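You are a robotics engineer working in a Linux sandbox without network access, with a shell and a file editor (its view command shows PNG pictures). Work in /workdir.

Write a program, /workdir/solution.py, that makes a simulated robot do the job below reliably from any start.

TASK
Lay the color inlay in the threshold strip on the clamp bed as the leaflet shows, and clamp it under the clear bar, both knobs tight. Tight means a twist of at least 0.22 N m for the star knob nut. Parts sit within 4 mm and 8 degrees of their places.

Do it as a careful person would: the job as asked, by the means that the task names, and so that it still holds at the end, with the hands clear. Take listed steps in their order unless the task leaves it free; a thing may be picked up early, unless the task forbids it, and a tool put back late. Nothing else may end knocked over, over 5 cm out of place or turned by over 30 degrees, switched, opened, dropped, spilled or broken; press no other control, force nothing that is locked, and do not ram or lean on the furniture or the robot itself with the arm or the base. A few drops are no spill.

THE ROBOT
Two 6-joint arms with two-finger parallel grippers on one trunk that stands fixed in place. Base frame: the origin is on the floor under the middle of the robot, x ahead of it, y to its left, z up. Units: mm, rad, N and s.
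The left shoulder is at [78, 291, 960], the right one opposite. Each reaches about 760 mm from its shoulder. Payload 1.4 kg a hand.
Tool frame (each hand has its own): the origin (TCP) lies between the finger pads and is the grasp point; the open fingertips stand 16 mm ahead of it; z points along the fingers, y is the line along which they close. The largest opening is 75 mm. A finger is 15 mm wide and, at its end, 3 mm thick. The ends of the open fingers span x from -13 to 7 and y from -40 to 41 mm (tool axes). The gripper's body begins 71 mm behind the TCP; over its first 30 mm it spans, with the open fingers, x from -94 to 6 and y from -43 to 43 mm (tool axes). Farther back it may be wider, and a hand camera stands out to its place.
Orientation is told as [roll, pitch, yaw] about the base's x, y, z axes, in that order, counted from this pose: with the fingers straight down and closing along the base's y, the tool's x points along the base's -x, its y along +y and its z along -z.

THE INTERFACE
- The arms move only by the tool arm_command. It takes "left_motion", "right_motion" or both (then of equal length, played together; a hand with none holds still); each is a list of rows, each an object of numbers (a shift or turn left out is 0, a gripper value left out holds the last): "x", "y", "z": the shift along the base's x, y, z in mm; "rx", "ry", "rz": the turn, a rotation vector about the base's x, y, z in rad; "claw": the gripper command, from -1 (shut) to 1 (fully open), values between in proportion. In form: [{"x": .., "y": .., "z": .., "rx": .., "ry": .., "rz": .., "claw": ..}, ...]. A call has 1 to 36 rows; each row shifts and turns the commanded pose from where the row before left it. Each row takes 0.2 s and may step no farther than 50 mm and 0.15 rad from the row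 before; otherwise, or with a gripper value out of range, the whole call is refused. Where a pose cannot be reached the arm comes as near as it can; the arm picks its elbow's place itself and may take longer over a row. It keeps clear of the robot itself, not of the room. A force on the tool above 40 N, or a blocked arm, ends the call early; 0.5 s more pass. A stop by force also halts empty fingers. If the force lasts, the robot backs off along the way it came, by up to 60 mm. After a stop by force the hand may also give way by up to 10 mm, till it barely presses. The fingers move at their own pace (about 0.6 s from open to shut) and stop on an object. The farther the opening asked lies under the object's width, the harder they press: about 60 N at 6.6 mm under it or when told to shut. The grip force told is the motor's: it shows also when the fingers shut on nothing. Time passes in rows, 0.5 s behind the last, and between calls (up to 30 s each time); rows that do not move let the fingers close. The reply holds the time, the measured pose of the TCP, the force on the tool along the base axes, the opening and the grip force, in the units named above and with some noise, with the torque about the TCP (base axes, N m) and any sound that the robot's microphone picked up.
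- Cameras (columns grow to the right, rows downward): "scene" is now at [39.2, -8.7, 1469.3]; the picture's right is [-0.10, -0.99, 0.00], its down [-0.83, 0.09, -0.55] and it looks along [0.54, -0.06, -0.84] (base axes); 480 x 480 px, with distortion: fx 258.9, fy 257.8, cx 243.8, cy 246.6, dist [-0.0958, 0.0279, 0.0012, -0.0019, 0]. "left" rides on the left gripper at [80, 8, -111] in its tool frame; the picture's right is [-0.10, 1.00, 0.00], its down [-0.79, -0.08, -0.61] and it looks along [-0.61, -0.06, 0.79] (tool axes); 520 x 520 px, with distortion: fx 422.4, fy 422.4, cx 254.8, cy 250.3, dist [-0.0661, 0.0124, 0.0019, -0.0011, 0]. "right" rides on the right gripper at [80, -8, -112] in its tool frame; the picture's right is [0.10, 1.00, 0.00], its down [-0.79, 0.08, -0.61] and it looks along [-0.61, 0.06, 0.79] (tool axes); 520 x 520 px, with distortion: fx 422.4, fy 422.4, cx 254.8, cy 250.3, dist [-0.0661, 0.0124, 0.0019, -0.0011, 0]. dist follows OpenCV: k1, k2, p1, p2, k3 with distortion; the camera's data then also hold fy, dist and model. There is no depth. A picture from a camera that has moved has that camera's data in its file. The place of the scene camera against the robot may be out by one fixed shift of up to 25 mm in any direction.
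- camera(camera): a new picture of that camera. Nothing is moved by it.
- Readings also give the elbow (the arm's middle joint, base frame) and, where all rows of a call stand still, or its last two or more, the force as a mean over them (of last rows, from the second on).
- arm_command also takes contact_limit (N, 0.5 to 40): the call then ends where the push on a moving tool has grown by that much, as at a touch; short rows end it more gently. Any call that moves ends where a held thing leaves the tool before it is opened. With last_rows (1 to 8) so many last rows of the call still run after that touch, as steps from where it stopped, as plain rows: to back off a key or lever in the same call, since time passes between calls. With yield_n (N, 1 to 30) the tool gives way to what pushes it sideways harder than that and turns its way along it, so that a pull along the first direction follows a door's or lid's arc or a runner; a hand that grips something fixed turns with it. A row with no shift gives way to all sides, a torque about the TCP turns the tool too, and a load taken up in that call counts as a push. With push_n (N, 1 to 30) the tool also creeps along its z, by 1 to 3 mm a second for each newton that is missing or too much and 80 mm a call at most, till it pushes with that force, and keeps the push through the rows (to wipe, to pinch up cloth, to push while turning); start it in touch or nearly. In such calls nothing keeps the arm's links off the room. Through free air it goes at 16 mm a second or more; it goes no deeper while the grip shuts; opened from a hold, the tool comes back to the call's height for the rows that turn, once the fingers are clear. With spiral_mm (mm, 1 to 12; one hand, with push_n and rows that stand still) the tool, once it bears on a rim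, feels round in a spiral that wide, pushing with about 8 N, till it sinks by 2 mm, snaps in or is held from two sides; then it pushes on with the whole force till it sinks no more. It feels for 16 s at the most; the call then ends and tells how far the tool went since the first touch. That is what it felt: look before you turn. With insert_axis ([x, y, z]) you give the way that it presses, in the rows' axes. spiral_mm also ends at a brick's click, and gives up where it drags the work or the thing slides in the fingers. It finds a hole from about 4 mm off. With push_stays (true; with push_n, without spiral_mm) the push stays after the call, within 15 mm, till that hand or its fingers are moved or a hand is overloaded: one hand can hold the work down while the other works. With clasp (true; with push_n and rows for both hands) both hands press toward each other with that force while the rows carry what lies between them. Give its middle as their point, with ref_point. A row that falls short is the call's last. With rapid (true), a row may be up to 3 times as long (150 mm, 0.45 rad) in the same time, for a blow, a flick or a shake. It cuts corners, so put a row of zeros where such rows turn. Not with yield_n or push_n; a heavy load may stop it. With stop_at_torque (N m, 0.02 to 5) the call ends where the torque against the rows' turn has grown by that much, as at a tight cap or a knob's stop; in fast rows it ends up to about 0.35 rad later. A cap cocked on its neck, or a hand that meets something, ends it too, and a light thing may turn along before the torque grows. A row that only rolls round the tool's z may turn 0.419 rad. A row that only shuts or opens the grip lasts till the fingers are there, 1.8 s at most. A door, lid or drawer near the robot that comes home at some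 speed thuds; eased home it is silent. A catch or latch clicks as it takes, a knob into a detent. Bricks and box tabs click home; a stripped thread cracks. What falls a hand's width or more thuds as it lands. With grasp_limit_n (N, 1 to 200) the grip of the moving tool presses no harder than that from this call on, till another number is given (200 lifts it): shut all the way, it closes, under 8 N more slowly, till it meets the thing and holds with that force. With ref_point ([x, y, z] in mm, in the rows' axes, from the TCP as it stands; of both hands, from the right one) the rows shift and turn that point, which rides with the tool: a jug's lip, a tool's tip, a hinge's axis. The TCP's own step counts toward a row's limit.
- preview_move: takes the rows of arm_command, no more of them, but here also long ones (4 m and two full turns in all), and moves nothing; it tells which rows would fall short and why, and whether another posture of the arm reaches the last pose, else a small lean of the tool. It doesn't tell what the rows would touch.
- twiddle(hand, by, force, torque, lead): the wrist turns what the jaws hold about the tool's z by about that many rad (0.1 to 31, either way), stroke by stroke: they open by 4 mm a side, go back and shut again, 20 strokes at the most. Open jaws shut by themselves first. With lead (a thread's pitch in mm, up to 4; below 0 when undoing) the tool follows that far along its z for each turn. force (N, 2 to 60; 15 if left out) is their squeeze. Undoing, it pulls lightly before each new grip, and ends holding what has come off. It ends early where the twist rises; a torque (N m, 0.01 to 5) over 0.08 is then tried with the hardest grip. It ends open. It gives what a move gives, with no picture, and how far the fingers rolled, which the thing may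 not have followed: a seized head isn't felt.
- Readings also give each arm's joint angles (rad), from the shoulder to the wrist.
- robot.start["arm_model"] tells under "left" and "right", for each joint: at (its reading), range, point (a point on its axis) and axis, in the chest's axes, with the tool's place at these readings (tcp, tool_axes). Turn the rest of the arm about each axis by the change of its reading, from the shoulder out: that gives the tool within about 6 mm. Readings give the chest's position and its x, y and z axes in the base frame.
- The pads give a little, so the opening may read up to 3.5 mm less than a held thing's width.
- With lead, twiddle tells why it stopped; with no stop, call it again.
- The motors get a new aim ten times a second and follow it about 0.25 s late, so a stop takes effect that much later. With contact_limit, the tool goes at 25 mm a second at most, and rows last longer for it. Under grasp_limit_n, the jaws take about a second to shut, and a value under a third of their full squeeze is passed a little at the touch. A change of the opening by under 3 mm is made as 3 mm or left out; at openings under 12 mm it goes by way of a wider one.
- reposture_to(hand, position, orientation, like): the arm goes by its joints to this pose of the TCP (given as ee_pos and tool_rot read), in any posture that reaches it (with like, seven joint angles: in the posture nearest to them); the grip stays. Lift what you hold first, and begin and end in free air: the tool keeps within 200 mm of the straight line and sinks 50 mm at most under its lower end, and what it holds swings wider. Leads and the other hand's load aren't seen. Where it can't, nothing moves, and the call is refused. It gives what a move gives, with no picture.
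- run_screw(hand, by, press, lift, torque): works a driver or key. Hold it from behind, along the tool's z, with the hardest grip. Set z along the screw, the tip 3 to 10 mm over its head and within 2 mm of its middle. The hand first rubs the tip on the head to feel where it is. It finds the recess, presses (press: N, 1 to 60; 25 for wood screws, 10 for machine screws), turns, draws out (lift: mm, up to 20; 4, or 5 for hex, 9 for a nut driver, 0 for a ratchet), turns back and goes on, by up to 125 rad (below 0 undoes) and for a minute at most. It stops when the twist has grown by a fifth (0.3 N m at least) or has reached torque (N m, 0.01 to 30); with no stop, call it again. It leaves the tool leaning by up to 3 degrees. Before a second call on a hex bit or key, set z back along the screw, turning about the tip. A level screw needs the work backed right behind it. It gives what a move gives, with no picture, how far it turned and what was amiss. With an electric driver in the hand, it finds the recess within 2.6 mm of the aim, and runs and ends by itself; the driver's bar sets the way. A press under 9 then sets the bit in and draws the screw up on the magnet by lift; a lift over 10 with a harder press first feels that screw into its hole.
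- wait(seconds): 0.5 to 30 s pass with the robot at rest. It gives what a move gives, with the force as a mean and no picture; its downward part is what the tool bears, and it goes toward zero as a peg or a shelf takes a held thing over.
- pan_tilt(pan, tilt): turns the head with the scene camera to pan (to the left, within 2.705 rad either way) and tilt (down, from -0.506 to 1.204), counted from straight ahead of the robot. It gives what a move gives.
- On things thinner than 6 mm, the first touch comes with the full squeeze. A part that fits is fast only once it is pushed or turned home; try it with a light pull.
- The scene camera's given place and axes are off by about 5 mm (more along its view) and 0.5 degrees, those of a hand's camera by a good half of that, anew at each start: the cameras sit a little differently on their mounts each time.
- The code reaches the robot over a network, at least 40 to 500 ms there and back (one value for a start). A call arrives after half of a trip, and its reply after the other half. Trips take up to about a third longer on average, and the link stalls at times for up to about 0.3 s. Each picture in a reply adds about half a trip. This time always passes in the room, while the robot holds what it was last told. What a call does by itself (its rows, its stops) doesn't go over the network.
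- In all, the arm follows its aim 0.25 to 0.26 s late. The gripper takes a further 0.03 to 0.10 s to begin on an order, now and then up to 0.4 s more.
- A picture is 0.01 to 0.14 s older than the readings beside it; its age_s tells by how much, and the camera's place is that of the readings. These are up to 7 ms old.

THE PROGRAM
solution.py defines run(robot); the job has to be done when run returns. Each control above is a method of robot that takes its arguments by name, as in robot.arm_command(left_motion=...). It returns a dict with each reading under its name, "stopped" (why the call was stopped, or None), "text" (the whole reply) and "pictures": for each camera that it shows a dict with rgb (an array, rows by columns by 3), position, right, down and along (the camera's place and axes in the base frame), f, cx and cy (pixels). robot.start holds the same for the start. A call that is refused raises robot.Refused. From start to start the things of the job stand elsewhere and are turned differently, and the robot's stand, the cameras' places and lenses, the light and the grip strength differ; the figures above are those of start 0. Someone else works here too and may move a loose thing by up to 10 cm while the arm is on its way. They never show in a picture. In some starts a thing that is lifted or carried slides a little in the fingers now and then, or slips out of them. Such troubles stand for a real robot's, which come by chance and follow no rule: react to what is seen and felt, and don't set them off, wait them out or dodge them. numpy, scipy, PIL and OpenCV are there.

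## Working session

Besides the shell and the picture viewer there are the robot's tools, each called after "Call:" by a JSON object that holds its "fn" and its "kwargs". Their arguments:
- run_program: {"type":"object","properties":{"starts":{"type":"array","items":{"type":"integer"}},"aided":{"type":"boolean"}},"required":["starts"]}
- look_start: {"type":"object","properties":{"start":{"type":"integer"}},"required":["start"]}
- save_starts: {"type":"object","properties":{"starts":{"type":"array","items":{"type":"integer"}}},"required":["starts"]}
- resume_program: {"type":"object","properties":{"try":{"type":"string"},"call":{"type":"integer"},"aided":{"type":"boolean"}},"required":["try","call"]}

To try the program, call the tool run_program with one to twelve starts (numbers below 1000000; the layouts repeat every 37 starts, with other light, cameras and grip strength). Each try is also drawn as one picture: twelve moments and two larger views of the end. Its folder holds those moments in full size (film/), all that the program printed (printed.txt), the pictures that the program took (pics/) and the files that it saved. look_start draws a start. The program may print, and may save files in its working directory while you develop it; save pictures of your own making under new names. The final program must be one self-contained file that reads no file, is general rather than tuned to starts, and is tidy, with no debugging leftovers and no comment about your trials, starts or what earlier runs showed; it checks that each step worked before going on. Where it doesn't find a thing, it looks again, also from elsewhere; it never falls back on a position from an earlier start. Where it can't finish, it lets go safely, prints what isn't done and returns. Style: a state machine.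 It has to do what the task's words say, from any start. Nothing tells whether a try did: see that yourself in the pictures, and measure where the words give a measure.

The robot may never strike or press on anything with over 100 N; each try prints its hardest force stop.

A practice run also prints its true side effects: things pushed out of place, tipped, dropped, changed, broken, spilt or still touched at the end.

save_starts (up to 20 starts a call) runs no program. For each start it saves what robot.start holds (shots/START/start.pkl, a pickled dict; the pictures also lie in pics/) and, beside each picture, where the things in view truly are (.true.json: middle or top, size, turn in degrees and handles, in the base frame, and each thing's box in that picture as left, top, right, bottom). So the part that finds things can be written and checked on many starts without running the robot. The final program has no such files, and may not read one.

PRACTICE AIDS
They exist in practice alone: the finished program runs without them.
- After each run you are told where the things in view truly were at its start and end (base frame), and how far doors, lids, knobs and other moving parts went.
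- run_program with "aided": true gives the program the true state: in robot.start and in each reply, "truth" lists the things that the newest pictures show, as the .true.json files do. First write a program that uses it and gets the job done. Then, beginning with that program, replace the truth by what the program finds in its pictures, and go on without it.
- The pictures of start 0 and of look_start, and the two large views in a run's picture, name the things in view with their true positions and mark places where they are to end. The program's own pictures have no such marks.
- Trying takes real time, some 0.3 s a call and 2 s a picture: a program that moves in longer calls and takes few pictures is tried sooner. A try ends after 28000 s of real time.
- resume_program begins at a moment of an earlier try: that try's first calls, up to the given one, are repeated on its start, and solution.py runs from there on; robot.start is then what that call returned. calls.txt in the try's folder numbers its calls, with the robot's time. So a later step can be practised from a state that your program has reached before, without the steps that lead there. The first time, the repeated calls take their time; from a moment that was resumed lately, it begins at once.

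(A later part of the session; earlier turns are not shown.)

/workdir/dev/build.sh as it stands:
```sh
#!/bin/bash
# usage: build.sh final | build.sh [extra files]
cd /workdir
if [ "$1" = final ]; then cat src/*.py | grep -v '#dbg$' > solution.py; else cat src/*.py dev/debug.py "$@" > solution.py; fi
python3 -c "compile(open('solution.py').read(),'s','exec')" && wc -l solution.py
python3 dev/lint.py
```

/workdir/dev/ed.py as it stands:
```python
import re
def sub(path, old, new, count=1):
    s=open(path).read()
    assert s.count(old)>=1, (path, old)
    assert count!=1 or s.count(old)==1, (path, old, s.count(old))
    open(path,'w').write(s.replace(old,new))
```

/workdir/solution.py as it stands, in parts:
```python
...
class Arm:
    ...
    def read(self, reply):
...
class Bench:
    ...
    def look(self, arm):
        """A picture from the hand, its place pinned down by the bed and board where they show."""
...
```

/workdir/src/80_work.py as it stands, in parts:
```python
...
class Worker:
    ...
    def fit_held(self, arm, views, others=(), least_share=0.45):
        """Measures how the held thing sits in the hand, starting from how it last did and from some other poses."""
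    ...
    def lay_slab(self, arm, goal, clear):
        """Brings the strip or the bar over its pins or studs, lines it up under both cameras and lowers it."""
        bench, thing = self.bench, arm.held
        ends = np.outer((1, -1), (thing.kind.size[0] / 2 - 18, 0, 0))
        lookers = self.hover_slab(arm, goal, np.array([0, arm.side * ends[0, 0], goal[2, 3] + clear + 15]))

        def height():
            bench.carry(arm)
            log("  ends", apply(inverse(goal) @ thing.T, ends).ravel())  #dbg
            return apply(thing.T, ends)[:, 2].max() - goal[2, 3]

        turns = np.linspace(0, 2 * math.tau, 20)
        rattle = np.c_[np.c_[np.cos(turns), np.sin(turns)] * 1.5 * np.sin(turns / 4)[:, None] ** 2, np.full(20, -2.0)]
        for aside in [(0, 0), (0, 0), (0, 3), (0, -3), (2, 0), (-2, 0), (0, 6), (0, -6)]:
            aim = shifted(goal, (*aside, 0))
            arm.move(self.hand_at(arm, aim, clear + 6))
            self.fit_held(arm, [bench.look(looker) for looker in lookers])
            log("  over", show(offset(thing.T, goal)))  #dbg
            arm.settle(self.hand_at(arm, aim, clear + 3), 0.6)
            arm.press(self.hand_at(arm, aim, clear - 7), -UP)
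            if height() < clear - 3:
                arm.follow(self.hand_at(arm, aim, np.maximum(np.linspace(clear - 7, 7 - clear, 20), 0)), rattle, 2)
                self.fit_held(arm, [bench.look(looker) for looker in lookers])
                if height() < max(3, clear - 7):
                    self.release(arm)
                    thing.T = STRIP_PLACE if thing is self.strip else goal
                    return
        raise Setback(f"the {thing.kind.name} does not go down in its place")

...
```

```bash
cd /workdir && cat src/90_job.py && sed -n 1,404p src/60_bench.py
```

```text
# ----------------------------------------------------------------- the state machine

State = enum.Enum("State", "SURVEY CHOOSE ADJUST INSPECT FIND FETCH TAKE SHIFT LAY CHECK TIGHTEN RECOVER RETIRE DONE")
Step = collections.namedtuple("Step", "kind place")
STEPS = [Step(STRIP, 0), *(Step(piece, place) for piece in PIECES for place in (0, 1)),
         Step(BAR, 0), Step(KNOB, 0), Step(KNOB, 1)]
ROW = [Step(piece, 0) for piece in PIECES] + [Step(piece, 1) for piece in reversed(PIECES)]
MOST_SETBACKS, MOST_GRIPS, MOST_TOWS, MOST_SLIDES, EASY = 8, 14, 10, 5, 6.0


class Job:
    """Goes through the leaflet's steps; each state does its part and names the state to follow."""

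    def __init__(self, robot):
        self.robot = robot
        self.bench = Bench(robot)
        self.worker = Worker(self.bench)
        self.done, self.surveyed, self.inspected, self.tight = {}, False, False, False
        self.step = self.thing = self.planner = self.arm = self.sliding = self.trouble = None
        self.setbacks, self.grips, self.slides = (collections.Counter() for _ in range(3))
        self.tows, self.jams = 0, []

    def run(self, state=State.SURVEY):
        while state is not State.DONE:
            snapshot(self, state)  #dbg
            log("STATE", state.name, self.step and (self.step.kind.name, self.step.place), CALLS())  #dbg
            try:
                state = getattr(self, state.name.lower())()
            except (Setback, self.robot.Refused, ValueError, IndexError, TypeError, RuntimeError) as trouble:
                self.trouble = trouble
                isinstance(trouble, Setback) or log("CRASH", __import__("traceback").format_exc())  #dbg
                log("SETBACK", trouble)  #dbg
                state = State.DONE if state is State.RETIRE else State.RECOVER
        left = [f"laying a {step.kind.name}" for step in STEPS if step not in self.done]
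        left += [f"bringing a {piece.kind.name} to its place" for piece in self.bench.inlaid()
                 if abs(piece.gap - piece.kind.own_gap) > 4]
        left += ["tightening the knobs"] * (not self.tight)
        print(f"Not done: {', '.join(left)} ({self.trouble})." if left else "The inlay is laid and clamped.")

    def survey(self):
        self.bench.survey()
        self.surveyed = True
        return State.CHOOSE

    def choose(self):
        """Takes up the first step that is not done, with the loose thing nearest to its place."""
        self.done = {step: thing for step, thing in self.done.items() if thing.laid}
        step = next((step for step in STEPS if step not in self.done), None)
        if step is None:
            self.step = None
            return State.TIGHTEN
        self.sliding = self.to_slide(step)
        if self.sliding and self.slides[step] < MOST_SLIDES:
            self.slides[step] += 1
            return State.ADJUST
        if step.kind is BAR and not self.inspected:
            return State.INSPECT
        goal = self.worker.place_of(*step)

        def remoteness(thing):
            place = thing.last_place if thing.T is None else thing.middle
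            return 400 if place is None else abs(place[1] - 3 * goal[1, 3])

        if step != self.step:
            self.step = step
            self.thing = min((thing for thing in self.bench.all_of(step.kind) if not thing.laid), key=remoteness)
            self.planner = Planner(self.bench, self.thing, goal)
        return State.FIND

    def to_slide(self, step):
        """The laid piece that has to be slid before the step, with the gap that it is to have; or None.

        A piece that goes in between two others needs all the groove's slack. Before the bar, that is shared out again.
        """
        wanted = dict.fromkeys(ROW[4:6], PIECES[-1].own_gap - 0.3) if step.kind is BAR else {}
        if step in ROW:
            k = ROW.index(step)
            wanted = {ROW[j]: SLACK * (ROW[j].place == (j < k)) for j in (k - 1, k + 1) if 0 <= j < len(ROW)}
        if not wanted or any(other not in self.done for other in wanted):
            return None
        pairs = [(self.done[other], gap) for other, gap in wanted.items()]
        piece, gap = max(pairs, key=lambda pair: abs(pair[0].gap - pair[1]))
        return (piece, gap) if abs(max(piece.gap, 0) - gap) > 1.4 else None

    def adjust(self):
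        piece, gap = self.sliding
        self.inspected = False
        if not self.worker.check_piece(self.worker.slide(piece, gap), piece):
            piece.forget()
            self.step = None
            raise Setback(f"the {piece.kind.name} has left its seat")
        return State.CHOOSE

    def inspect(self):
        """Looks the whole inlay over before it is covered; a piece that has left its seat is to be laid again."""
        for place in (0, 1):
            pieces = [self.done[Step(kind, place)] for kind in PIECES]
            point = np.mean([piece.middle for piece in pieces], axis=0)
            view = self.bench.look_at(self.bench.nearest_arm(point), point, 230, 0.0, 0.4)
            if view is None:
                raise Setback("the inlay cannot be looked over")
            self.worker.fit_inlay(view)
            for piece in [piece for piece in pieces if not self.worker.shows_seated(piece, view)]:
                if not self.worker.piece_is_seated(piece, view):
                    piece.forget()
            if all(piece.laid for piece in pieces):
                pieces[-1].gap = max(piece.gap for piece in pieces)
        self.inspected = all(thing.laid for thing in self.done.values())
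        self.step = None
        return State.CHOOSE

    def find(self):
        self.bench.search([self.thing], self.thing.last_place)
        if self.thing.T is None:
            raise Setback(f"a {self.thing.kind.name} cannot be found")
        return State.FETCH if self.thing.kind is BAR else State.TAKE

    def fetch(self):
        """One hand takes the bar where it lies, or both bring it to the front; from far behind, it is towed first."""
        plan, behind = self.planner.pick(), self.thing.middle[0] > 50
        if plan and not behind:
            return State.TAKE
        grip_cost, clasp = plan.cost if plan else np.inf, Clasp(self.bench, self.planner)
        if behind and min(grip_cost, clasp.cost) > EASY + 3 * len(self.jams) and self.tows < MOST_TOWS:
            tow = Tow(self.bench, self.thing, min(grip_cost, clasp.cost) > 16, self.jams)
            if tow.cost < np.inf:
                self.tows += 1
                tow.draw()
                return State.FIND
        if grip_cost <= clasp.cost + 0.5:
            return State.TAKE
        clasp.carry()
        return State.FIND

    def take(self):
        self.grips[self.step] += 1
        self.arm = self.worker.take(self.planner)
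        cost = self.planner.laying(self.arm, self.arm.in_hand[None])[0][0]
        log("  laying cost", cost)  #dbg
        return State.LAY if cost < (6 if self.grips[self.step] < 3 else np.inf) else State.SHIFT

    def shift(self):
        """The grip will not do for laying the thing: it is put down where a better one can be had."""
        if self.grips[self.step] > MOST_GRIPS:
            raise Setback(f"no grip will do for laying the {self.thing.kind.name}")
        self.worker.put_aside(self.arm, self.planner)
        return State.FIND

    def lay(self):
        goal = self.planner.laying(self.arm, self.arm.in_hand[None])[1][0]
        if self.step.kind is STRIP:
            self.worker.lay_slab(self.arm, goal, 8)
        elif self.step.kind is BAR:
            self.worker.lay_slab(self.arm, goal, STUD_TOP - goal[2, 3])
        elif self.step.kind is KNOB:
            self.worker.start_knob(self.arm, goal)
        else:
            self.worker.lay_piece(self.arm, goal)
        return State.CHECK

    def check(self):
        if self.step.kind is STRIP:
            in_place = self.worker.fit_inlay(self.bench.look(self.arm)).share > 0.7
        elif self.step.kind is BAR:
            in_place = self.worker.bar_is_seated(self.thing)
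        elif self.step.kind is KNOB:
            in_place = self.worker.knob_is_on(self.bench.look(self.arm), self.thing)
        else:
            self.thing.seat, self.thing.laid = self.step.kind.seats[self.step.place], True
            in_place = self.worker.check_piece(self.arm, self.thing)
        if not in_place:
            if self.step.kind is not BAR:
                self.thing.forget()
            raise Setback(f"the {self.thing.kind.name} does not lie in its place")
        self.thing.laid, self.done[self.step] = True, self.thing
        return State.CHOOSE

    def tighten(self):
        """Takes the knobs in turn. The first to bear levers the bar up against the other, so it is eased again."""
        left, right = (Screw(self.bench, self.done[Step(KNOB, place)]) for place in (0, 1))
        if left.level > Screw.NEARLY_DOWN:
            left.turn_down(Screw.NEARLY_DOWN, Screw.SNUG)
        for screw, torque, back in ((right, Screw.SNUG, STROKE), (left, Screw.FIRM, 0), (right, Screw.FIRM, 0),
                                    (left, Screw.FIRM, 0)):
            if not screw.turn_down(Screw.LOWEST, torque, back):
                screw.knob.laid = False
                raise Setback("a knob turns without getting tight")
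        self.tight = True
        return State.RETIRE

    def recover(self):
        """Empties the hands and has another go at the step, unless it has failed too often."""
        self.setbacks[self.step] += 1
        if self.setbacks[self.step] > MOST_SETBACKS + 2:
            return State.RETIRE
        for arm in sorted(self.bench.arms, key=lambda arm: bool(arm.held)) if self.surveyed else ():
            if arm.held:
                self.bench.use(arm)
            self.worker.back_off(arm)
            if arm.held:
                self.worker.put_aside(arm, self.planner)
                self.inspected &= self.step.kind is not BAR
        if self.setbacks[self.step] > MOST_SETBACKS:
            return State.RETIRE
        return State.CHOOSE if self.surveyed else State.SURVEY

    def retire(self):
        for arm in self.bench.arms:
            if arm.held:
                self.worker.set_down(arm)
        for arm in self.bench.arms:
            self.bench.park(arm)
        return State.DONE


def run(robot):
    Job(robot).run()


# ----------------------------------------------------------------- the bench

PARKED = np.array([-0.85, 0.08, 1.65, 1.35, math.pi / 2, -0.5])
FIRST_LOOKS = [((0, -20, 10), 430, 0, 0.3), ((0, -100, 10), 260, -1.2, 0.2), ((0, -100, 10), 250, 1.6, 0.5),
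               ((-130, -40, 0), 380, 0, 0), ((130, -70, 0), 380, 0, 0.3), ((-110, -330, 0), 380, 0, 0),
               ((60, -330, 0), 380, 0, 0.1)]
SIGHT_LINE = unit([0.0, -0.28, 1.0])
TABLE_TOP = Solid(box(3000, 3000, -100, TABLE), 1e3)
LEAFLET = Solid([(x, y, z) for x, z in ((229, -60), (290, 280), (500, 280), (500, -60)) for y in (-330, 330)], 1e3)
TUB = Solid(np.add(box(240, 200, TABLE, 70), (175, 558, 0)), 1e3)
BED_SIDES = Solid(box(96, 344, -50, 50), 1e3)
STUD_ROOM = [Solid(np.add(box(12, 12, 0, STUD_TOP), (0, y, 0)), 1e3) for y in (STUD_PLACE, -STUD_PLACE)]
FIXED = [(solid, np.eye(4)) for solid in (TABLE_TOP, LEAFLET, TUB, BOARD, BED, *STUD_ROOM)]


def finger_points(opening):
    points = []
    for z in (FINGER_LENGTH, 12, 6, 0, -7, -15, -25, -36, -47, -54, -70):
        far = np.interp(z, (-54, -47, -36, 12.4, FINGER_LENGTH), (-93, -70, -52, -7.5, -6.5))
        thick = np.interp(z, (-54, -12, 13, FINGER_LENGTH), (25, 7.6, 3.3, 2.6))
        across = np.linspace(far, FINGER_EDGE, int((FINGER_EDGE - far) / 9) + 2)
        points += [(x, y, z) for x in across for y in (0, thick)]
    return np.vstack(both_fingers(points, opening))


def hand_points(arm, opening):
    """Points on the hand's surface, in the tool frame."""
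    body = np.stack(grid(np.linspace(-94, 6, 10), np.linspace(-43, 43, 9), [-71]), axis=1)
    back = np.stack(grid([-95, -44, 7], [-43, 0, 43], [-95]), axis=1)
    wrist = np.stack(grid([-74, -44, -14], [-30, 0, 30], [-120, -145, -170, -200]), axis=1)
    camera = apply(arm.mount, np.stack(grid([-15, -5, 5, 15], [-15, -5, 5, 15], [2, -12, -25]), axis=1))
    bracket = between((0, 0, -119), (60, 0, -119), np.linspace(0, 1, 7))
    return np.vstack([finger_points(opening), body, back, wrist, camera, bracket])


def clearance(poses, points, obstacles):
    """For each pose of a cloud of points, its least distance from the obstacles."""
    placed = [(apply(T, solid.corners), solid.planes @ inverse(T), solid.fillet) for solid, T in obstacles]

    def least_gaps(some):
        cloud, least = apply(some, points), np.full(len(some), 60.0)
        low, high = cloud.min(axis=(0, 1)) - 60, cloud.max(axis=(0, 1)) + 60
        for corners, planes, fillet in placed:
            if np.all(corners.max(axis=0) > low) and np.all(corners.min(axis=0) < high):
                gaps = (planes[:, :3] @ cloud.reshape(-1, 3).T + planes[:, 3:]).max(axis=0) - fillet
                least = np.minimum(least, gaps.reshape(len(some), -1).min(axis=1))
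        return least

    return in_batches(least_gaps, poses, 2 + 30000 // len(points))


def drooping(in_hand, points):
    """Points of a held thing, its longer end sunk as far as it may come to hang in a grip off its middle."""
    grip = inverse(in_hand)[0, 3]
    return points - np.outer(0.003 * np.maximum(grip * (grip - points[:, 0]), 0), UP)


def redness(colour):
    return np.log((colour[..., 0] + 4) / (colour[..., 1] + 4))


def warmth(colour):
    return np.log((colour[..., 0] + 4) / (colour[..., 2] + 4))


class Bench:
    """The board with its bed and loose things, as far as they are known, and the arms over it."""

    def __init__(self, robot):
        self.robot = robot
        self.arms = [Arm(robot, "left"), Arm(robot, "right")]
        self.things = [Thing(kind) for kind in (STRIP, *PIECES, *PIECES, BAR, KNOB, KNOB)]
        self.bed_redness, self.light = {}, {}

    def all_of(self, kind):
        return [thing for thing in self.things if thing.kind is kind]

    def inlaid(self):
        return [thing for thing in self.things if thing.laid and thing.kind in PIECES]

    def bodies(self, without=()):
        return [(solid, thing.T) for thing in self.things for solid in thing.kind.solids
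                if thing.T is not None and thing not in without]

    def obstacles(self, without=()):
        return FIXED + self.bodies(without)

    def fixture_outline(self, camera):
        least_red = self.bed_redness[camera]

        def bed(inside, outside):
            red = redness(inside)
            return logistic(15 * (red - least_red)) * logistic(20 * (red - redness(outside) - 0.12))

        def board(inside, outside):
            warmer = warmth(inside) - warmth(outside)
            return logistic(25 * (warmer - 0.12)) * logistic(15 * (least_red - redness(inside)))

        def outline(view, eye, reach):
            parts = [(BED, bed, 1.5), (BOARD, board, 3.0)]
            if reach < 5 and np.linalg.norm(eye) < 450:
< truncated lines 323-355 >
..., (0.0, 0.95), (0.35, 0.9), (-0.35, 0.9), (0.0, 0.7)):
            if head:
                self.robot.pan_tilt(pan=head[0], tilt=head[1])
            view = View(self.robot.camera(camera="scene")["pictures"]["scene"])
            record(view, "scene")  #dbg
            fit = self.search_bed(view, "scene", np.eye(4), spread(40, 40, 15, 0.012, 0.012, 0.15))
            if fit and fit.share > 0.65:
                log("bed", fit.T[:3, 3], np.degrees(heading(fit.T)), fit.share, fit.count, self.bed_redness)  #dbg
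                place = pose([*fit.T[:2, 3], (fit.T[2, 3] + BOARD_HEIGHT) / 2], rot_z(heading(fit.T)))
                for arm in self.arms:
                    arm.model = Calibration(arm.side, inverse(place))
                return
        raise Setback("the clamp bed is not in sight")

    def survey(self):
        """Teaches each arm where it truly is, and finds the loose things."""
        for arm in self.arms:
            mount, share = find_mount(arm, self.robot.start["pictures"][arm.name])
            if share > 0.4:
                arm.mount = mount
            start = arm.q
            arm.sweep(lambda shares: between(start, PARKED, shares))
        self.find_bed()
        views = []
        for arm in self.arms:
            for (x, y, z), away, yaw, slant in FIRST_LOOKS:
                view = self.look_at(arm, (x, y * arm.side, z), away, yaw * arm.side, slant)
                if view is not None:
                    self.notice(view)
                    views.append(view)
        for kind in (STRIP, BAR):
            self.all_of(kind)[0].T = match_slab([view for view in views if view.wood is not None], kind, self.covers())
        self.search(self.things, None, views, rounds=1)

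    def look(self, arm):
        """A picture from the hand, its place pinned down by the bed and board where they show."""
        view = View(self.robot.camera(camera=arm.name)["pictures"][arm.name])
        arm.model.last_miss = np.eye(4)
        hide_fingers(view, arm)
        view.T = arm.tool @ arm.mount
        self.carry(arm)
        to_origin = np.eye(6)
        to_origin[:3, 3:] = np.cross(np.eye(3), arm.tool[:3, 3])
        doubt = 2 * to_origin @ arm.model.doubt(arm.q) @ to_origin.T
        if arm.name in self.bed_redness:
            fit = self.follow_bed(view, arm.name, doubt)
        else:
            fit = self.search_bed(view, arm.name, np.eye(4), doubt)
        view.pinned, before = fit is not None and fit.count >= 25 and fit.share > 0.55, arm.tool  #dbg
        if fit is not None and fit.count >= 25 and fit.share > 0.55:
            view.T = inverse(fit.T) @ view.T
            arm.model.learn(arm.q, view.T @ inverse(arm.mount), to_origin.T @ fit.information @ to_origin)
            self.carry(arm)
        self.weigh_light(view, arm.name)
        log("look", len(VIEWS), arm.name, fit and (round(fit.share, 2), fit.count), "at", arm.tool[:3, 3], "moved", show(offset(arm.tool, before)))  #dbg
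        record(view, arm.name, arm)  #dbg
        return view

    def covers(self, without=()):
        return [(solid, np.eye(4)) for solid in (BED, *STUDS)] + self.bodies(without)

    def in_sight(self, view, points, without=()):
        seen = view.is_free(view.project(points))
        seen[seen] = unhidden(points[seen], view.T[:3, 3], self.covers(without), 2.0, 0.0)
        return seen

    def weigh_light(self, view, camera):
        """Takes the board's wood as the picture's measure of colour, or else that of the last picture."""
        pixels = view.project(BARE_WOOD[self.in_sight(view, BARE_WOOD)])
        if len(pixels) > 25:
            wood = view.sample(pixels[None])[0]
            self.light[camera] = (np.median(hues(wood), axis=0), np.percentile(hues(wood) @ TINT, 30),
                                  0.94 * np.percentile(wood[:, 0], 95))
        view.wood, view.untinted, view.glare = self.light.get(camera, (None, 0.0, 255.0))

    def follow_bed(self, view, camera, doubt):
        """Finds the bed and the board near where the arm's model puts them."""
        point = view.on_level([(view.size[0] / 2, 150)], 0)[0]
        J = np.c_[np.eye(3), -np.cross(np.eye(3), point)]
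        pixels = math.sqrt(np.trace(J @ doubt @ J.T)) * view.focal[0] / np.linalg.norm(point - view.T[:3, 3])
        fits = []
        for widen in (1, 2.5):
            reaches = narrowing(min(50, widen * max(10, 2 * pixels)))
            fits.append(fit_edges([view], np.eye(4), self.fixture_outline(camera), doubt * widen ** 2, reaches))
            if fits[0].share > 0.85:
                break
        return fits[-1] if fits[-1].share > fits[0].share + 0.04 else fits[0]

    @staticmethod
    def carry(arm):
        if arm.held:
            arm.held.T = arm.tool @ arm.in_hand

    def moving_points(self, arm, opening=None):
        points = hand_points(arm, arm.opening if opening is None else opening)
        if arm.held:
            surface = arm.held.kind.surface
            points = np.vstack([points, apply(arm.in_hand, np.vstack([surface, drooping(arm.in_hand, surface)]))])
        return points

    @staticmethod
    def hull(arm, margin):
        """An obstacle round the arm, from its hand to its shoulder."""
        points = [*apply(arm.tool, hand_points(arm, arm.opening)), apply(arm.model.base, shoulder(arm.side))]
        return Solid(points, 1e3, fillet=margin), np.eye(4)

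    def travel(self, arm, T, opening=None, step=42.0):
        """Goes to T through free air, by the joints, lifting the shoulder as far as things require."""
        start, end = arm.aim, arm.joints(T)
        points, obstacles = self.moving_points(arm), self.obstacles([arm.held]) + [self.hull(self.other(arm), 10)]

        def joints(shares, lift):
            across = logistic(9 * (shares - 0.5)) * 1.0225 - 0.01125 if lift else shares
            q = between(start, end + arm.lag.sag * bool(arm.held), across)
            q[:, 1] -= lift * np.sin(math.pi * shares) ** 0.7
            return q

        shares, ways = np.linspace(0, 1, 25), []
        for lift in (0, 0.06, 0.12, 0.2, 0.3, 0.45):
            room = clearance(arm.model.tool(joints(shares, lift)), points, obstacles)
            wanted = np.minimum(22, np.minimum(room[0] + 90 * shares, room[-1] + 90 * (1 - shares)) - 4)
            ways.append((min(0, (room - wanted).min()), -lift))
            if ways[-1][0] == 0:
                break
        lift = -max(ways)[1]
        arm.sweep(lambda shares: joints(np.clip(shares, 0, 1), lift), step, opening)
        self.carry(arm)

    def park(self, arm):
        if abs(arm.q - PARKED).max() > 0.1:
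            self.travel(arm, arm.model.tool(PARKED))

    def use(self, arm):
        """Clears the bench of the other arm."""
        self.park(self.other(arm))

    def other(self, arm):
        return self.arms[arm is self.arms[0]]

    def vantage(self, arm, point, away, yaw=None, slant=0.0, busy=None):
        """A pose from which the hand's camera has the point in sight, clear of a busy hand; or None."""
        yaws, leans, ranges = grid(degrees(-180, 170, 10), degrees(-45, 30, 7.5), away * np.array([1, 1.2, 1.45]))
        R = attitude(yaws, leans)
        sight = R @ arm.mount[:3, :3] @ SIGHT_LINE
        eyes = point - ranges[:, None] * sight
        poses = pose(eyes - R @ arm.mount[:3, 3], R)
        q, usable = arm.model.joints(poses)
        slants = np.arccos(-sight[:, 2])
        cost = 2 * abs(slants - slant) + 3 * (ranges / away - 1) + arm.crowding(q)
        cost += 0.25 * np.linalg.norm(q - arm.q, axis=1) if yaw is None else abs(wrap(yaws - yaw))
        points, obstacles = self.moving_points(arm), self.obstacles([arm.held])
        if busy:
            hand = apply(busy.tool, hand_points(busy, busy.opening)[len(finger_points(0)):])
            usable &= ~Solid(hand, 1e3).hides(point, eyes, 15)
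            cost += 1.5 * abs(sight @ np.cross(UP, busy.tool[:3, 1])) + 12 * np.maximum(slants - 0.95, 0)
            obstacles.append(self.hull(busy, 45))
        for some in np.array_split(np.argsort(cost + 1e3 * ~usable)[:usable.sum()], 1 + usable.sum() // 40):
            if len(some) and len(clear := some[clearance(poses[some], points, obstacles) > 25]):
                return poses[clear[0]]
        return None

    def look_at(self, arm, point, away, yaw=None, slant=0.0):
        T = self.vantage(arm, np.array(point, float), away, yaw, slant)
        if T is None:
            return None
        self.use(arm)
        self.travel(arm, T)
        return self.look(arm)

    def notice(self, view, wanted=None):
        """Brings the small loose parts up to date with a picture; the wanted one is measured anew."""
        if view.wood is None:
            return
        spots, eye = seeds(view), view.T[:3, 3]
        loose = [thing for thing in self.things if not thing.kind.long and not thing.laid
                 and thing not in (arm.held for arm in self.arms)]

        def shows_at(thing, colour, pixel, within):
            body = [(solid, thing.T) for solid in thing.kind.solids]
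            behind = view.on_level([pixel], TABLE)
            return thing.kind.colour == colour and not unhidden(behind, eye, body, within, 0.0)[0]

        def is_known(colour, pixel):
            return any(shows_at(thing, colour, pixel, 1) for thing in self.things if thing.T is not None)

        for thing in (thing for thing in loose if thing.T is not None):
            plain = unit(eye - thing.middle)[2] > 0.6 and self.shows_whole(view, thing.kind, thing.T, [thing])
            if thing is wanted or plain and not any(shows_at(thing, *spot, 15) for spot in spots):
                thing.forget()
        moved = [thing for thing in loose if thing.T is None and thing.last_place is not None]
        spots += [(thing.kind.colour, pixel) for thing in moved
                  if view.is_free(pixel := view.project(thing.last_place + 5 * UP))]
        for on_board in (True, False):
            missing = [thing for thing in loose if thing.T is None]
            found = [self.identify(view, colour, pixel, on_board, alike) for colour, pixel in spots
                     if (alike := [thing for thing in missing if thing.kind.colour == colour])
                     and not is_known(colour, pixel) and self.in_sight(view, view.on_level([pixel], 6))[0] == on_board]
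            for _, kind, T in sorted(filter(None, found), key=lambda match: -match[0]):
                middle = apply(T, kind.middle)
                alike = [thing for thing in missing if thing.T is None and thing.kind is kind]
                if alike and not is_known(kind.colour, view.project(middle)):
                    ways = [np.linalg.norm(thing.last_place - middle) if thing in moved else 150 for thing in alike]
                    thing = alike[np.argmin(ways)]
                    thing.found_at(T)
                    log("  found", kind.name, _, thing.middle, np.degrees(heading(T)), np.degrees(tilt(T)))  #dbg

    def identify(self, view, colour, pixel, on_board, missing):
        """The worth, kind and pose of what shows at the pixel, or None. Only a moved thing can be on the bed."""
        found = []
        by_bed = clearance(pose(view.on_level([pixel], 25)[0]), np.zeros((1, 3)), [(BED, np.eye(4))]) < 20
        for kind in (kind for kind in (*PIECES, KNOB) if kind.colour == colour):
            if on_board:
                worth, share, T = match(view, kind, pixel)
                sure = worth > 5 and share > 0.62 and self.shows_whole(view, kind, T)
                found.append((worth + 1.5, kind, T, sure))
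            if by_bed and any(thing.kind is kind and thing.last_place is not None for thing in missing):
                relief = Relief([(BED, np.eye(4)), *self.bodies([thing for thing in self.things if not thing.laid])])
                worth, share, T = match_perched(view, kind, pixel, relief, self.covers())
                sure = worth > 8 and share > 0.72 and self.shows_whole(view, kind, T, self.things)
                found.append((worth, kind, T, sure))
        *best, sure = max(found, key=lambda match: match[0], default=[False])
        return best if sure else None

    def shows_whole(self, view, kind, T, without=()):
        near = np.linalg.norm(T[:3, 3] - view.T[:3, 3]) < 500
        return near and self.in_sight(view, apply(T, kind.surface), without).mean() > 0.9

    def search(self, things, near=None, views=(), rounds=3):
        """Looks over the bench, outward from near and from ever other sides, till the things are found."""
        views = list(views)
        if near is not None and near[2] > BED_TOP:
            for away, yaw, slant in ((230, 0.0, 0.2), (210, 1.2, 0.5), (210, -1.2, 0.5)):
                if any(thing.T is None and not thing.kind.long for thing in things):
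                    if view := self.look_at(self.nearest_arm(near), (*near[:2], BED_TOP + 15), away, yaw, slant):
                        self.notice(view)
        xs, ys = grid(np.arange(-200, 221, 30), np.arange(-480, 481, 30))
        cells = np.c_[xs, ys, 0 * xs + 3.0]
        left_out = [(TUB, np.eye(4))] + [(BED, np.eye(4))] * (near is None)
        cells = cells[clearance(pose(cells), np.zeros((1, 3)), left_out) > 12]
        surround = np.array([(0, 0, 0), (22, 0, 0), (-22, 0, 0), (0, 22, 0), (0, -22, 0)])
        order = np.hypot(*((cells - (near if near is not None else (-20, 0, 0)))[:, :2] * (1, 0.6)).T)
        for away, slant, turn in ((400, 0.15, 0.0), (300, 0.45, 0.9), (260, 0.2, -0.9))[:rounds]:
            unseen, counted = np.ones(len(cells), bool), len(views) if turn else 0
            while True:
                for view in views[counted:]:
                    free = view.is_free(view.project(cells[:, None] + surround)).all(axis=1)
                    unseen &= ~(free & (np.linalg.norm(cells - view.T[:3, 3], axis=1) < 1.2 * away))
                if len(views) > counted:
                    recent = [view for view in views[-8:] if view.wood is not None]
                    for thing in things:
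                        if thing.T is None and thing.kind.long:
                            thing.T = match_slab(recent, thing.kind, self.covers())
                counted = len(views)
                if all(thing.T is not None for thing in things):
                    return
                if not unseen.any():
                    break
                first = np.argmin(order + 1e4 * ~unseen)
                group = unseen & (np.linalg.norm(cells - cells[first], axis=1) < 0.3 * away)
                unseen[first] = False
                point = cells[group].mean(axis=0)
                arm = self.nearest_arm(point)
                view = self.look_at(arm, point, away, turn * arm.side, slant)
                if view is not None:
                    self.notice(view)
                    views.append(view)

    def nearest_arm(self, point):
        return min(self.arms, key=lambda arm: np.linalg.norm(apply(arm.model.base, shoulder(arm.side)) - point))
```

```bash
cd /workdir && python3 -c "
from PIL import Image
names=['603_left','608_left','611_left','619_left']
ims=[Image.open(f'runs/047_start62/pics/{n}.png').convert('RGB') for n in names]
W=Image.new('RGB',(1040,1040))
for i,im in enumerate(ims): W.paste(im,((i%2)*520,(i//2)*520))
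W.save('/tmp/a.png')
"; cat src/50_fit.py
```

```text
# ----------------------------------------------------------------- fitting shapes to pictures

Fit = collections.namedtuple("Fit", "T information share count")


def spread(*sigmas):
    return np.diag(np.array(sigmas, float) ** 2)


def in_axes(R, doubt):
    return np.kron(np.eye(2), R) @ doubt @ np.kron(np.eye(2), R.T)


def narrowing(reach):
    return [*np.geomspace(reach, 2, 1 + int(math.log2(reach))), 2]


def fit_edges(views, T, outline, doubt, reaches, centre=None):
    """Moves a shape from pose T until its outline lies on the edges in the pictures.

    outline(view, eye, reach) yields (points, tangents, outward directions, likeness) in the shape's
    frame. doubt is the covariance of the pose about centre. The share of the fit is the part of
    the outline in sight that found its edge.
    """
    centre, prior = T if centre is None else centre, np.linalg.inv(doubt)
    information, share, count = np.zeros((6, 6)), 0.0, 0
    for reach in reaches:
        matches, expected = [], 0
        for view in views:
            eye = apply(inverse(T), view.T[:3, 3])
            for points, tangents, out, likeness in outline(view, eye, reach):
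                points, lines, strength = find_edges(view, T, points, tangents, out, reach, likeness)
                expected += len(points)
                matches.append((view.T, points[strength > 6], lines[strength > 6]))
        if sum(len(points) for _, points, _ in matches) < 6:
            return Fit(T, np.zeros((6, 6)), 0.0, 0)
        for _ in range(4):
            errors, slopes = [], []
            for camera, points, lines in matches:
                e, J = edge_errors(inverse(camera) @ T, points, lines)
                errors.append(e)
                slopes.append(J @ np.kron(np.eye(2), camera[:3, :3].T))
            e, J = np.concatenate(errors), np.vstack(slopes)
            w = 1 / (1 + (e / max(0.6, reach / 3)) ** 2) / max(1.8, reach / 3) ** 2
            information = J.T @ (J * w[:, None])
            T = nudged(T, -np.linalg.solve(information + prior, J.T @ (w * e) + prior @ offset(T, centre)))
        count = int((abs(e) < 1.2).sum())
        share = count / expected
    return Fit(T, information, share, count)


DIRECTIONS = np.stack([np.cos(degrees(0, 345, 15)), np.sin(degrees(0, 345, 15))])


def extent(points):
    """How far a cloud of picture points reaches in each direction."""
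    return (points @ DIRECTIONS).max(axis=-2)


class Blob:
    """A patch of one colour, by its extent on the camera's undistorted picture plane."""

    def __init__(self, view, mask):
        contour = max(cv2.findContours(mask, cv2.RETR_EXTERNAL, cv2.CHAIN_APPROX_NONE)[0], key=len)
        self.view, self.mask, self.area = view, mask, int(mask.sum())
        rim = contour[:, 0].astype(float)
        reach = view.rays(rim)[:, :2] @ DIRECTIONS * view.focal[0]
        self.extent = reach.max(axis=0) + 0.4
        self.whole = view.is_free(rim[reach.argmax(axis=0)] + 3 * DIRECTIONS.T, 1)
        self.middle = np.argwhere(mask).mean(axis=0)[::-1]

    def errors(self, corners, T):
        """By how many pixels the shape at T oversteps the patch; where that is cut off, only falling short counts."""
        local = apply(inverse(self.view.T) @ T, corners)
        over = extent(local[..., :2] / np.maximum(local[..., 2:], 10)) * self.view.focal[0] - self.extent
        return np.where(self.whole, over, np.minimum(over, 0))

    def fit(self, corners, T, doubt):
        root = np.linalg.cholesky(doubt)

        def residuals(z):
            return np.r_[self.errors(corners, nudged(T, root @ z)) / 1.5, z]

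        best = least_squares(residuals, np.zeros(6), loss="soft_l1", max_nfev=25)
        return nudged(T, root @ best.x), best.cost


def blobs(view, mask, smallest):
    mask = cv2.morphologyEx(mask.astype(np.uint8) & view.free, cv2.MORPH_OPEN, np.ones((3, 3), np.uint8))
    count, labels, stats, _ = cv2.connectedComponentsWithStats(mask, connectivity=4)
    found = [Blob(view, (labels == k).astype(np.uint8)) for k in range(1, count) if stats[k, 4] >= smallest]
    return sorted(found, key=lambda blob: -blob.area)


def finger_outline(opening):
    shares = np.linspace(0.15, 0.85, 12)
    edges = [(*FINGER_OUTER[:2], (0, 1, 0), shares), (*FINGER_OUTER[1:], (0, 1, 0), shares),
             (*FINGER_INNER, (0, -1, 0), shares), (*FINGER_TIP, (0, 0, 1), (0.4, 0.6))]
    points = np.vstack([between(a, b, s) for a, b, _, s in edges])
    tangents = np.vstack([np.tile(unit(b - a), (len(s), 1)) for a, b, _, s in edges])
    out = np.vstack([np.tile(o, (len(s), 1)) for _, _, o, s in edges])

    def darker_inside(inside, outside):
        return np.clip((outside.sum(-1) - inside.sum(-1)) / 150, 0, 1) * (inside.max(-1) < 110)

    parts = [np.vstack(both_fingers(a, w)) for a, w in ((points, opening), (tangents, 0), (out, 0))]
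    return lambda view, eye, reach: [(*parts, darker_inside)]


def find_mount(arm, picture):
    """Where the camera sits on the hand, from where it sees the open fingers."""
    view = View(picture, np.eye(4))
    doubt = spread(3, 3, 3, 0.002, 0.002, 0.002)
    fit = fit_edges([view], inverse(arm.told_mount), finger_outline(arm.opening), doubt, (22, 14, 8, 4, 3))
    return inverse(fit.T), fit.share


def hide_fingers(view, arm):
    covered = np.zeros_like(view.free)
    finger = np.vstack([FINGER_TIP, FINGER_OUTER, [(6, 32, -70), (-60, 2, -60)], FINGER_INNER[::-1]])
    for corners in both_fingers(finger, arm.opening):
        cv2.fillPoly(covered, [np.int32(view.pixels(apply(inverse(arm.mount), corners)))], 1)
    covered[372:] = 1
    view.free = 1 - cv2.dilate(covered, np.ones((9, 9), np.uint8))
```

View /tmp/a.png

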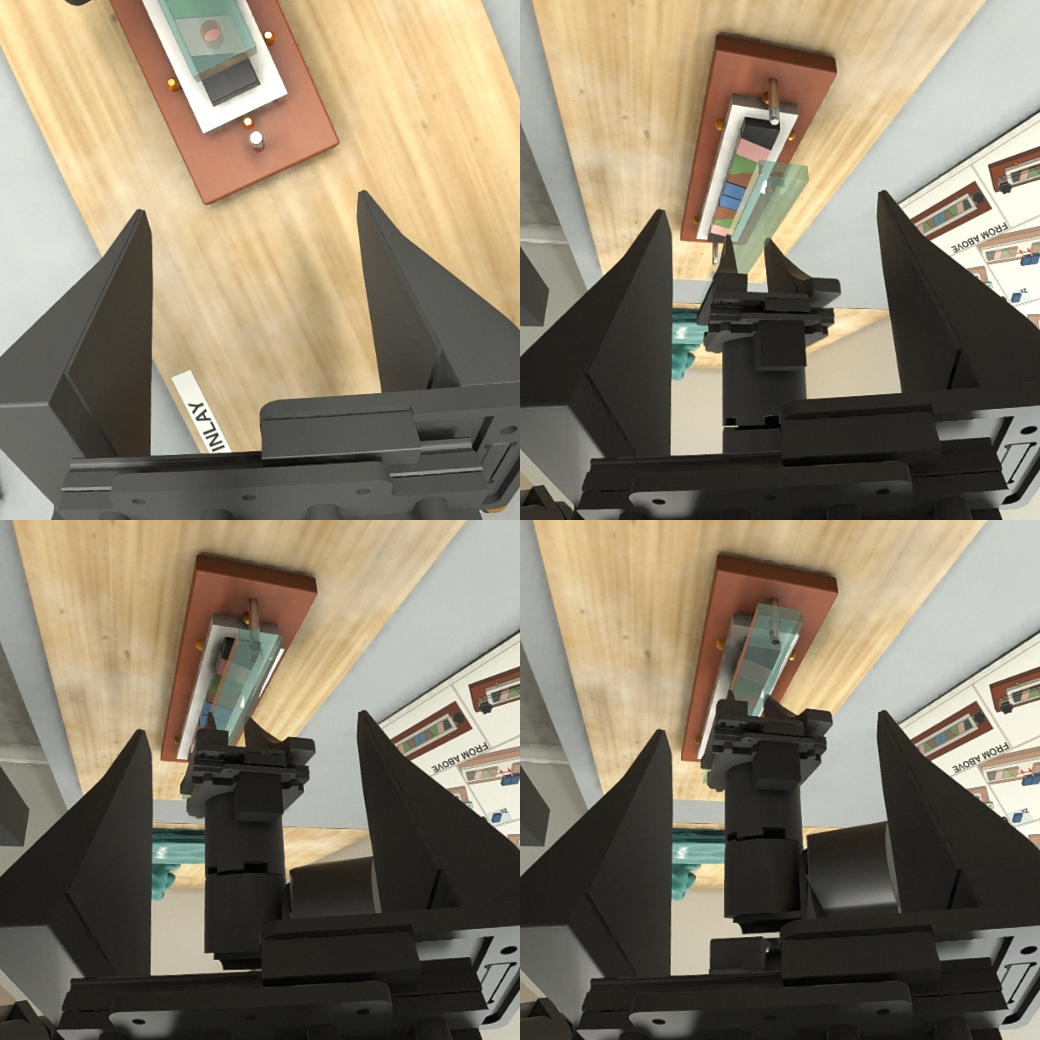

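```bash
cd /workdir && python3 - <<'E'
exec(open('dev/ed.py').read())
sub('src/80_work.py', """                self.fit_held(arm, [bench.look(looker) for looker in lookers])
                if height() < max(3, clear - 7):""", """                self.fit_held(arm, [bench.look(looker) for looker in lookers], least_share=0.25)
                if height() < max(3, clear - 7):""")
E
mkdir -p bak/12 && cp src/*.py bak/12/ && dev/build.sh && tail -5 solution.py
```

```text
2966 solution.py
unknown attribute model __dict__ 2952
unknown attribute lag __dict__ 2952
unknown attribute model __dict__ 2943
unknown attribute lag __dict__ 2943
PEEK=[False]
def peek(bench, arm):
    if not PEEK[0]: return
    r=bench.robot.camera(camera=arm.name); v=View(r["pictures"][arm.name]); v.T=arm.tool@arm.mount; v.pinned=False; record(v,arm.name,arm)
    log("  peek",len(VIEWS)-1,[(t["centre"],t["yaw"],t["tilt"]) for t in r.get("truth",[]) if "bar" in t["name"]])
```

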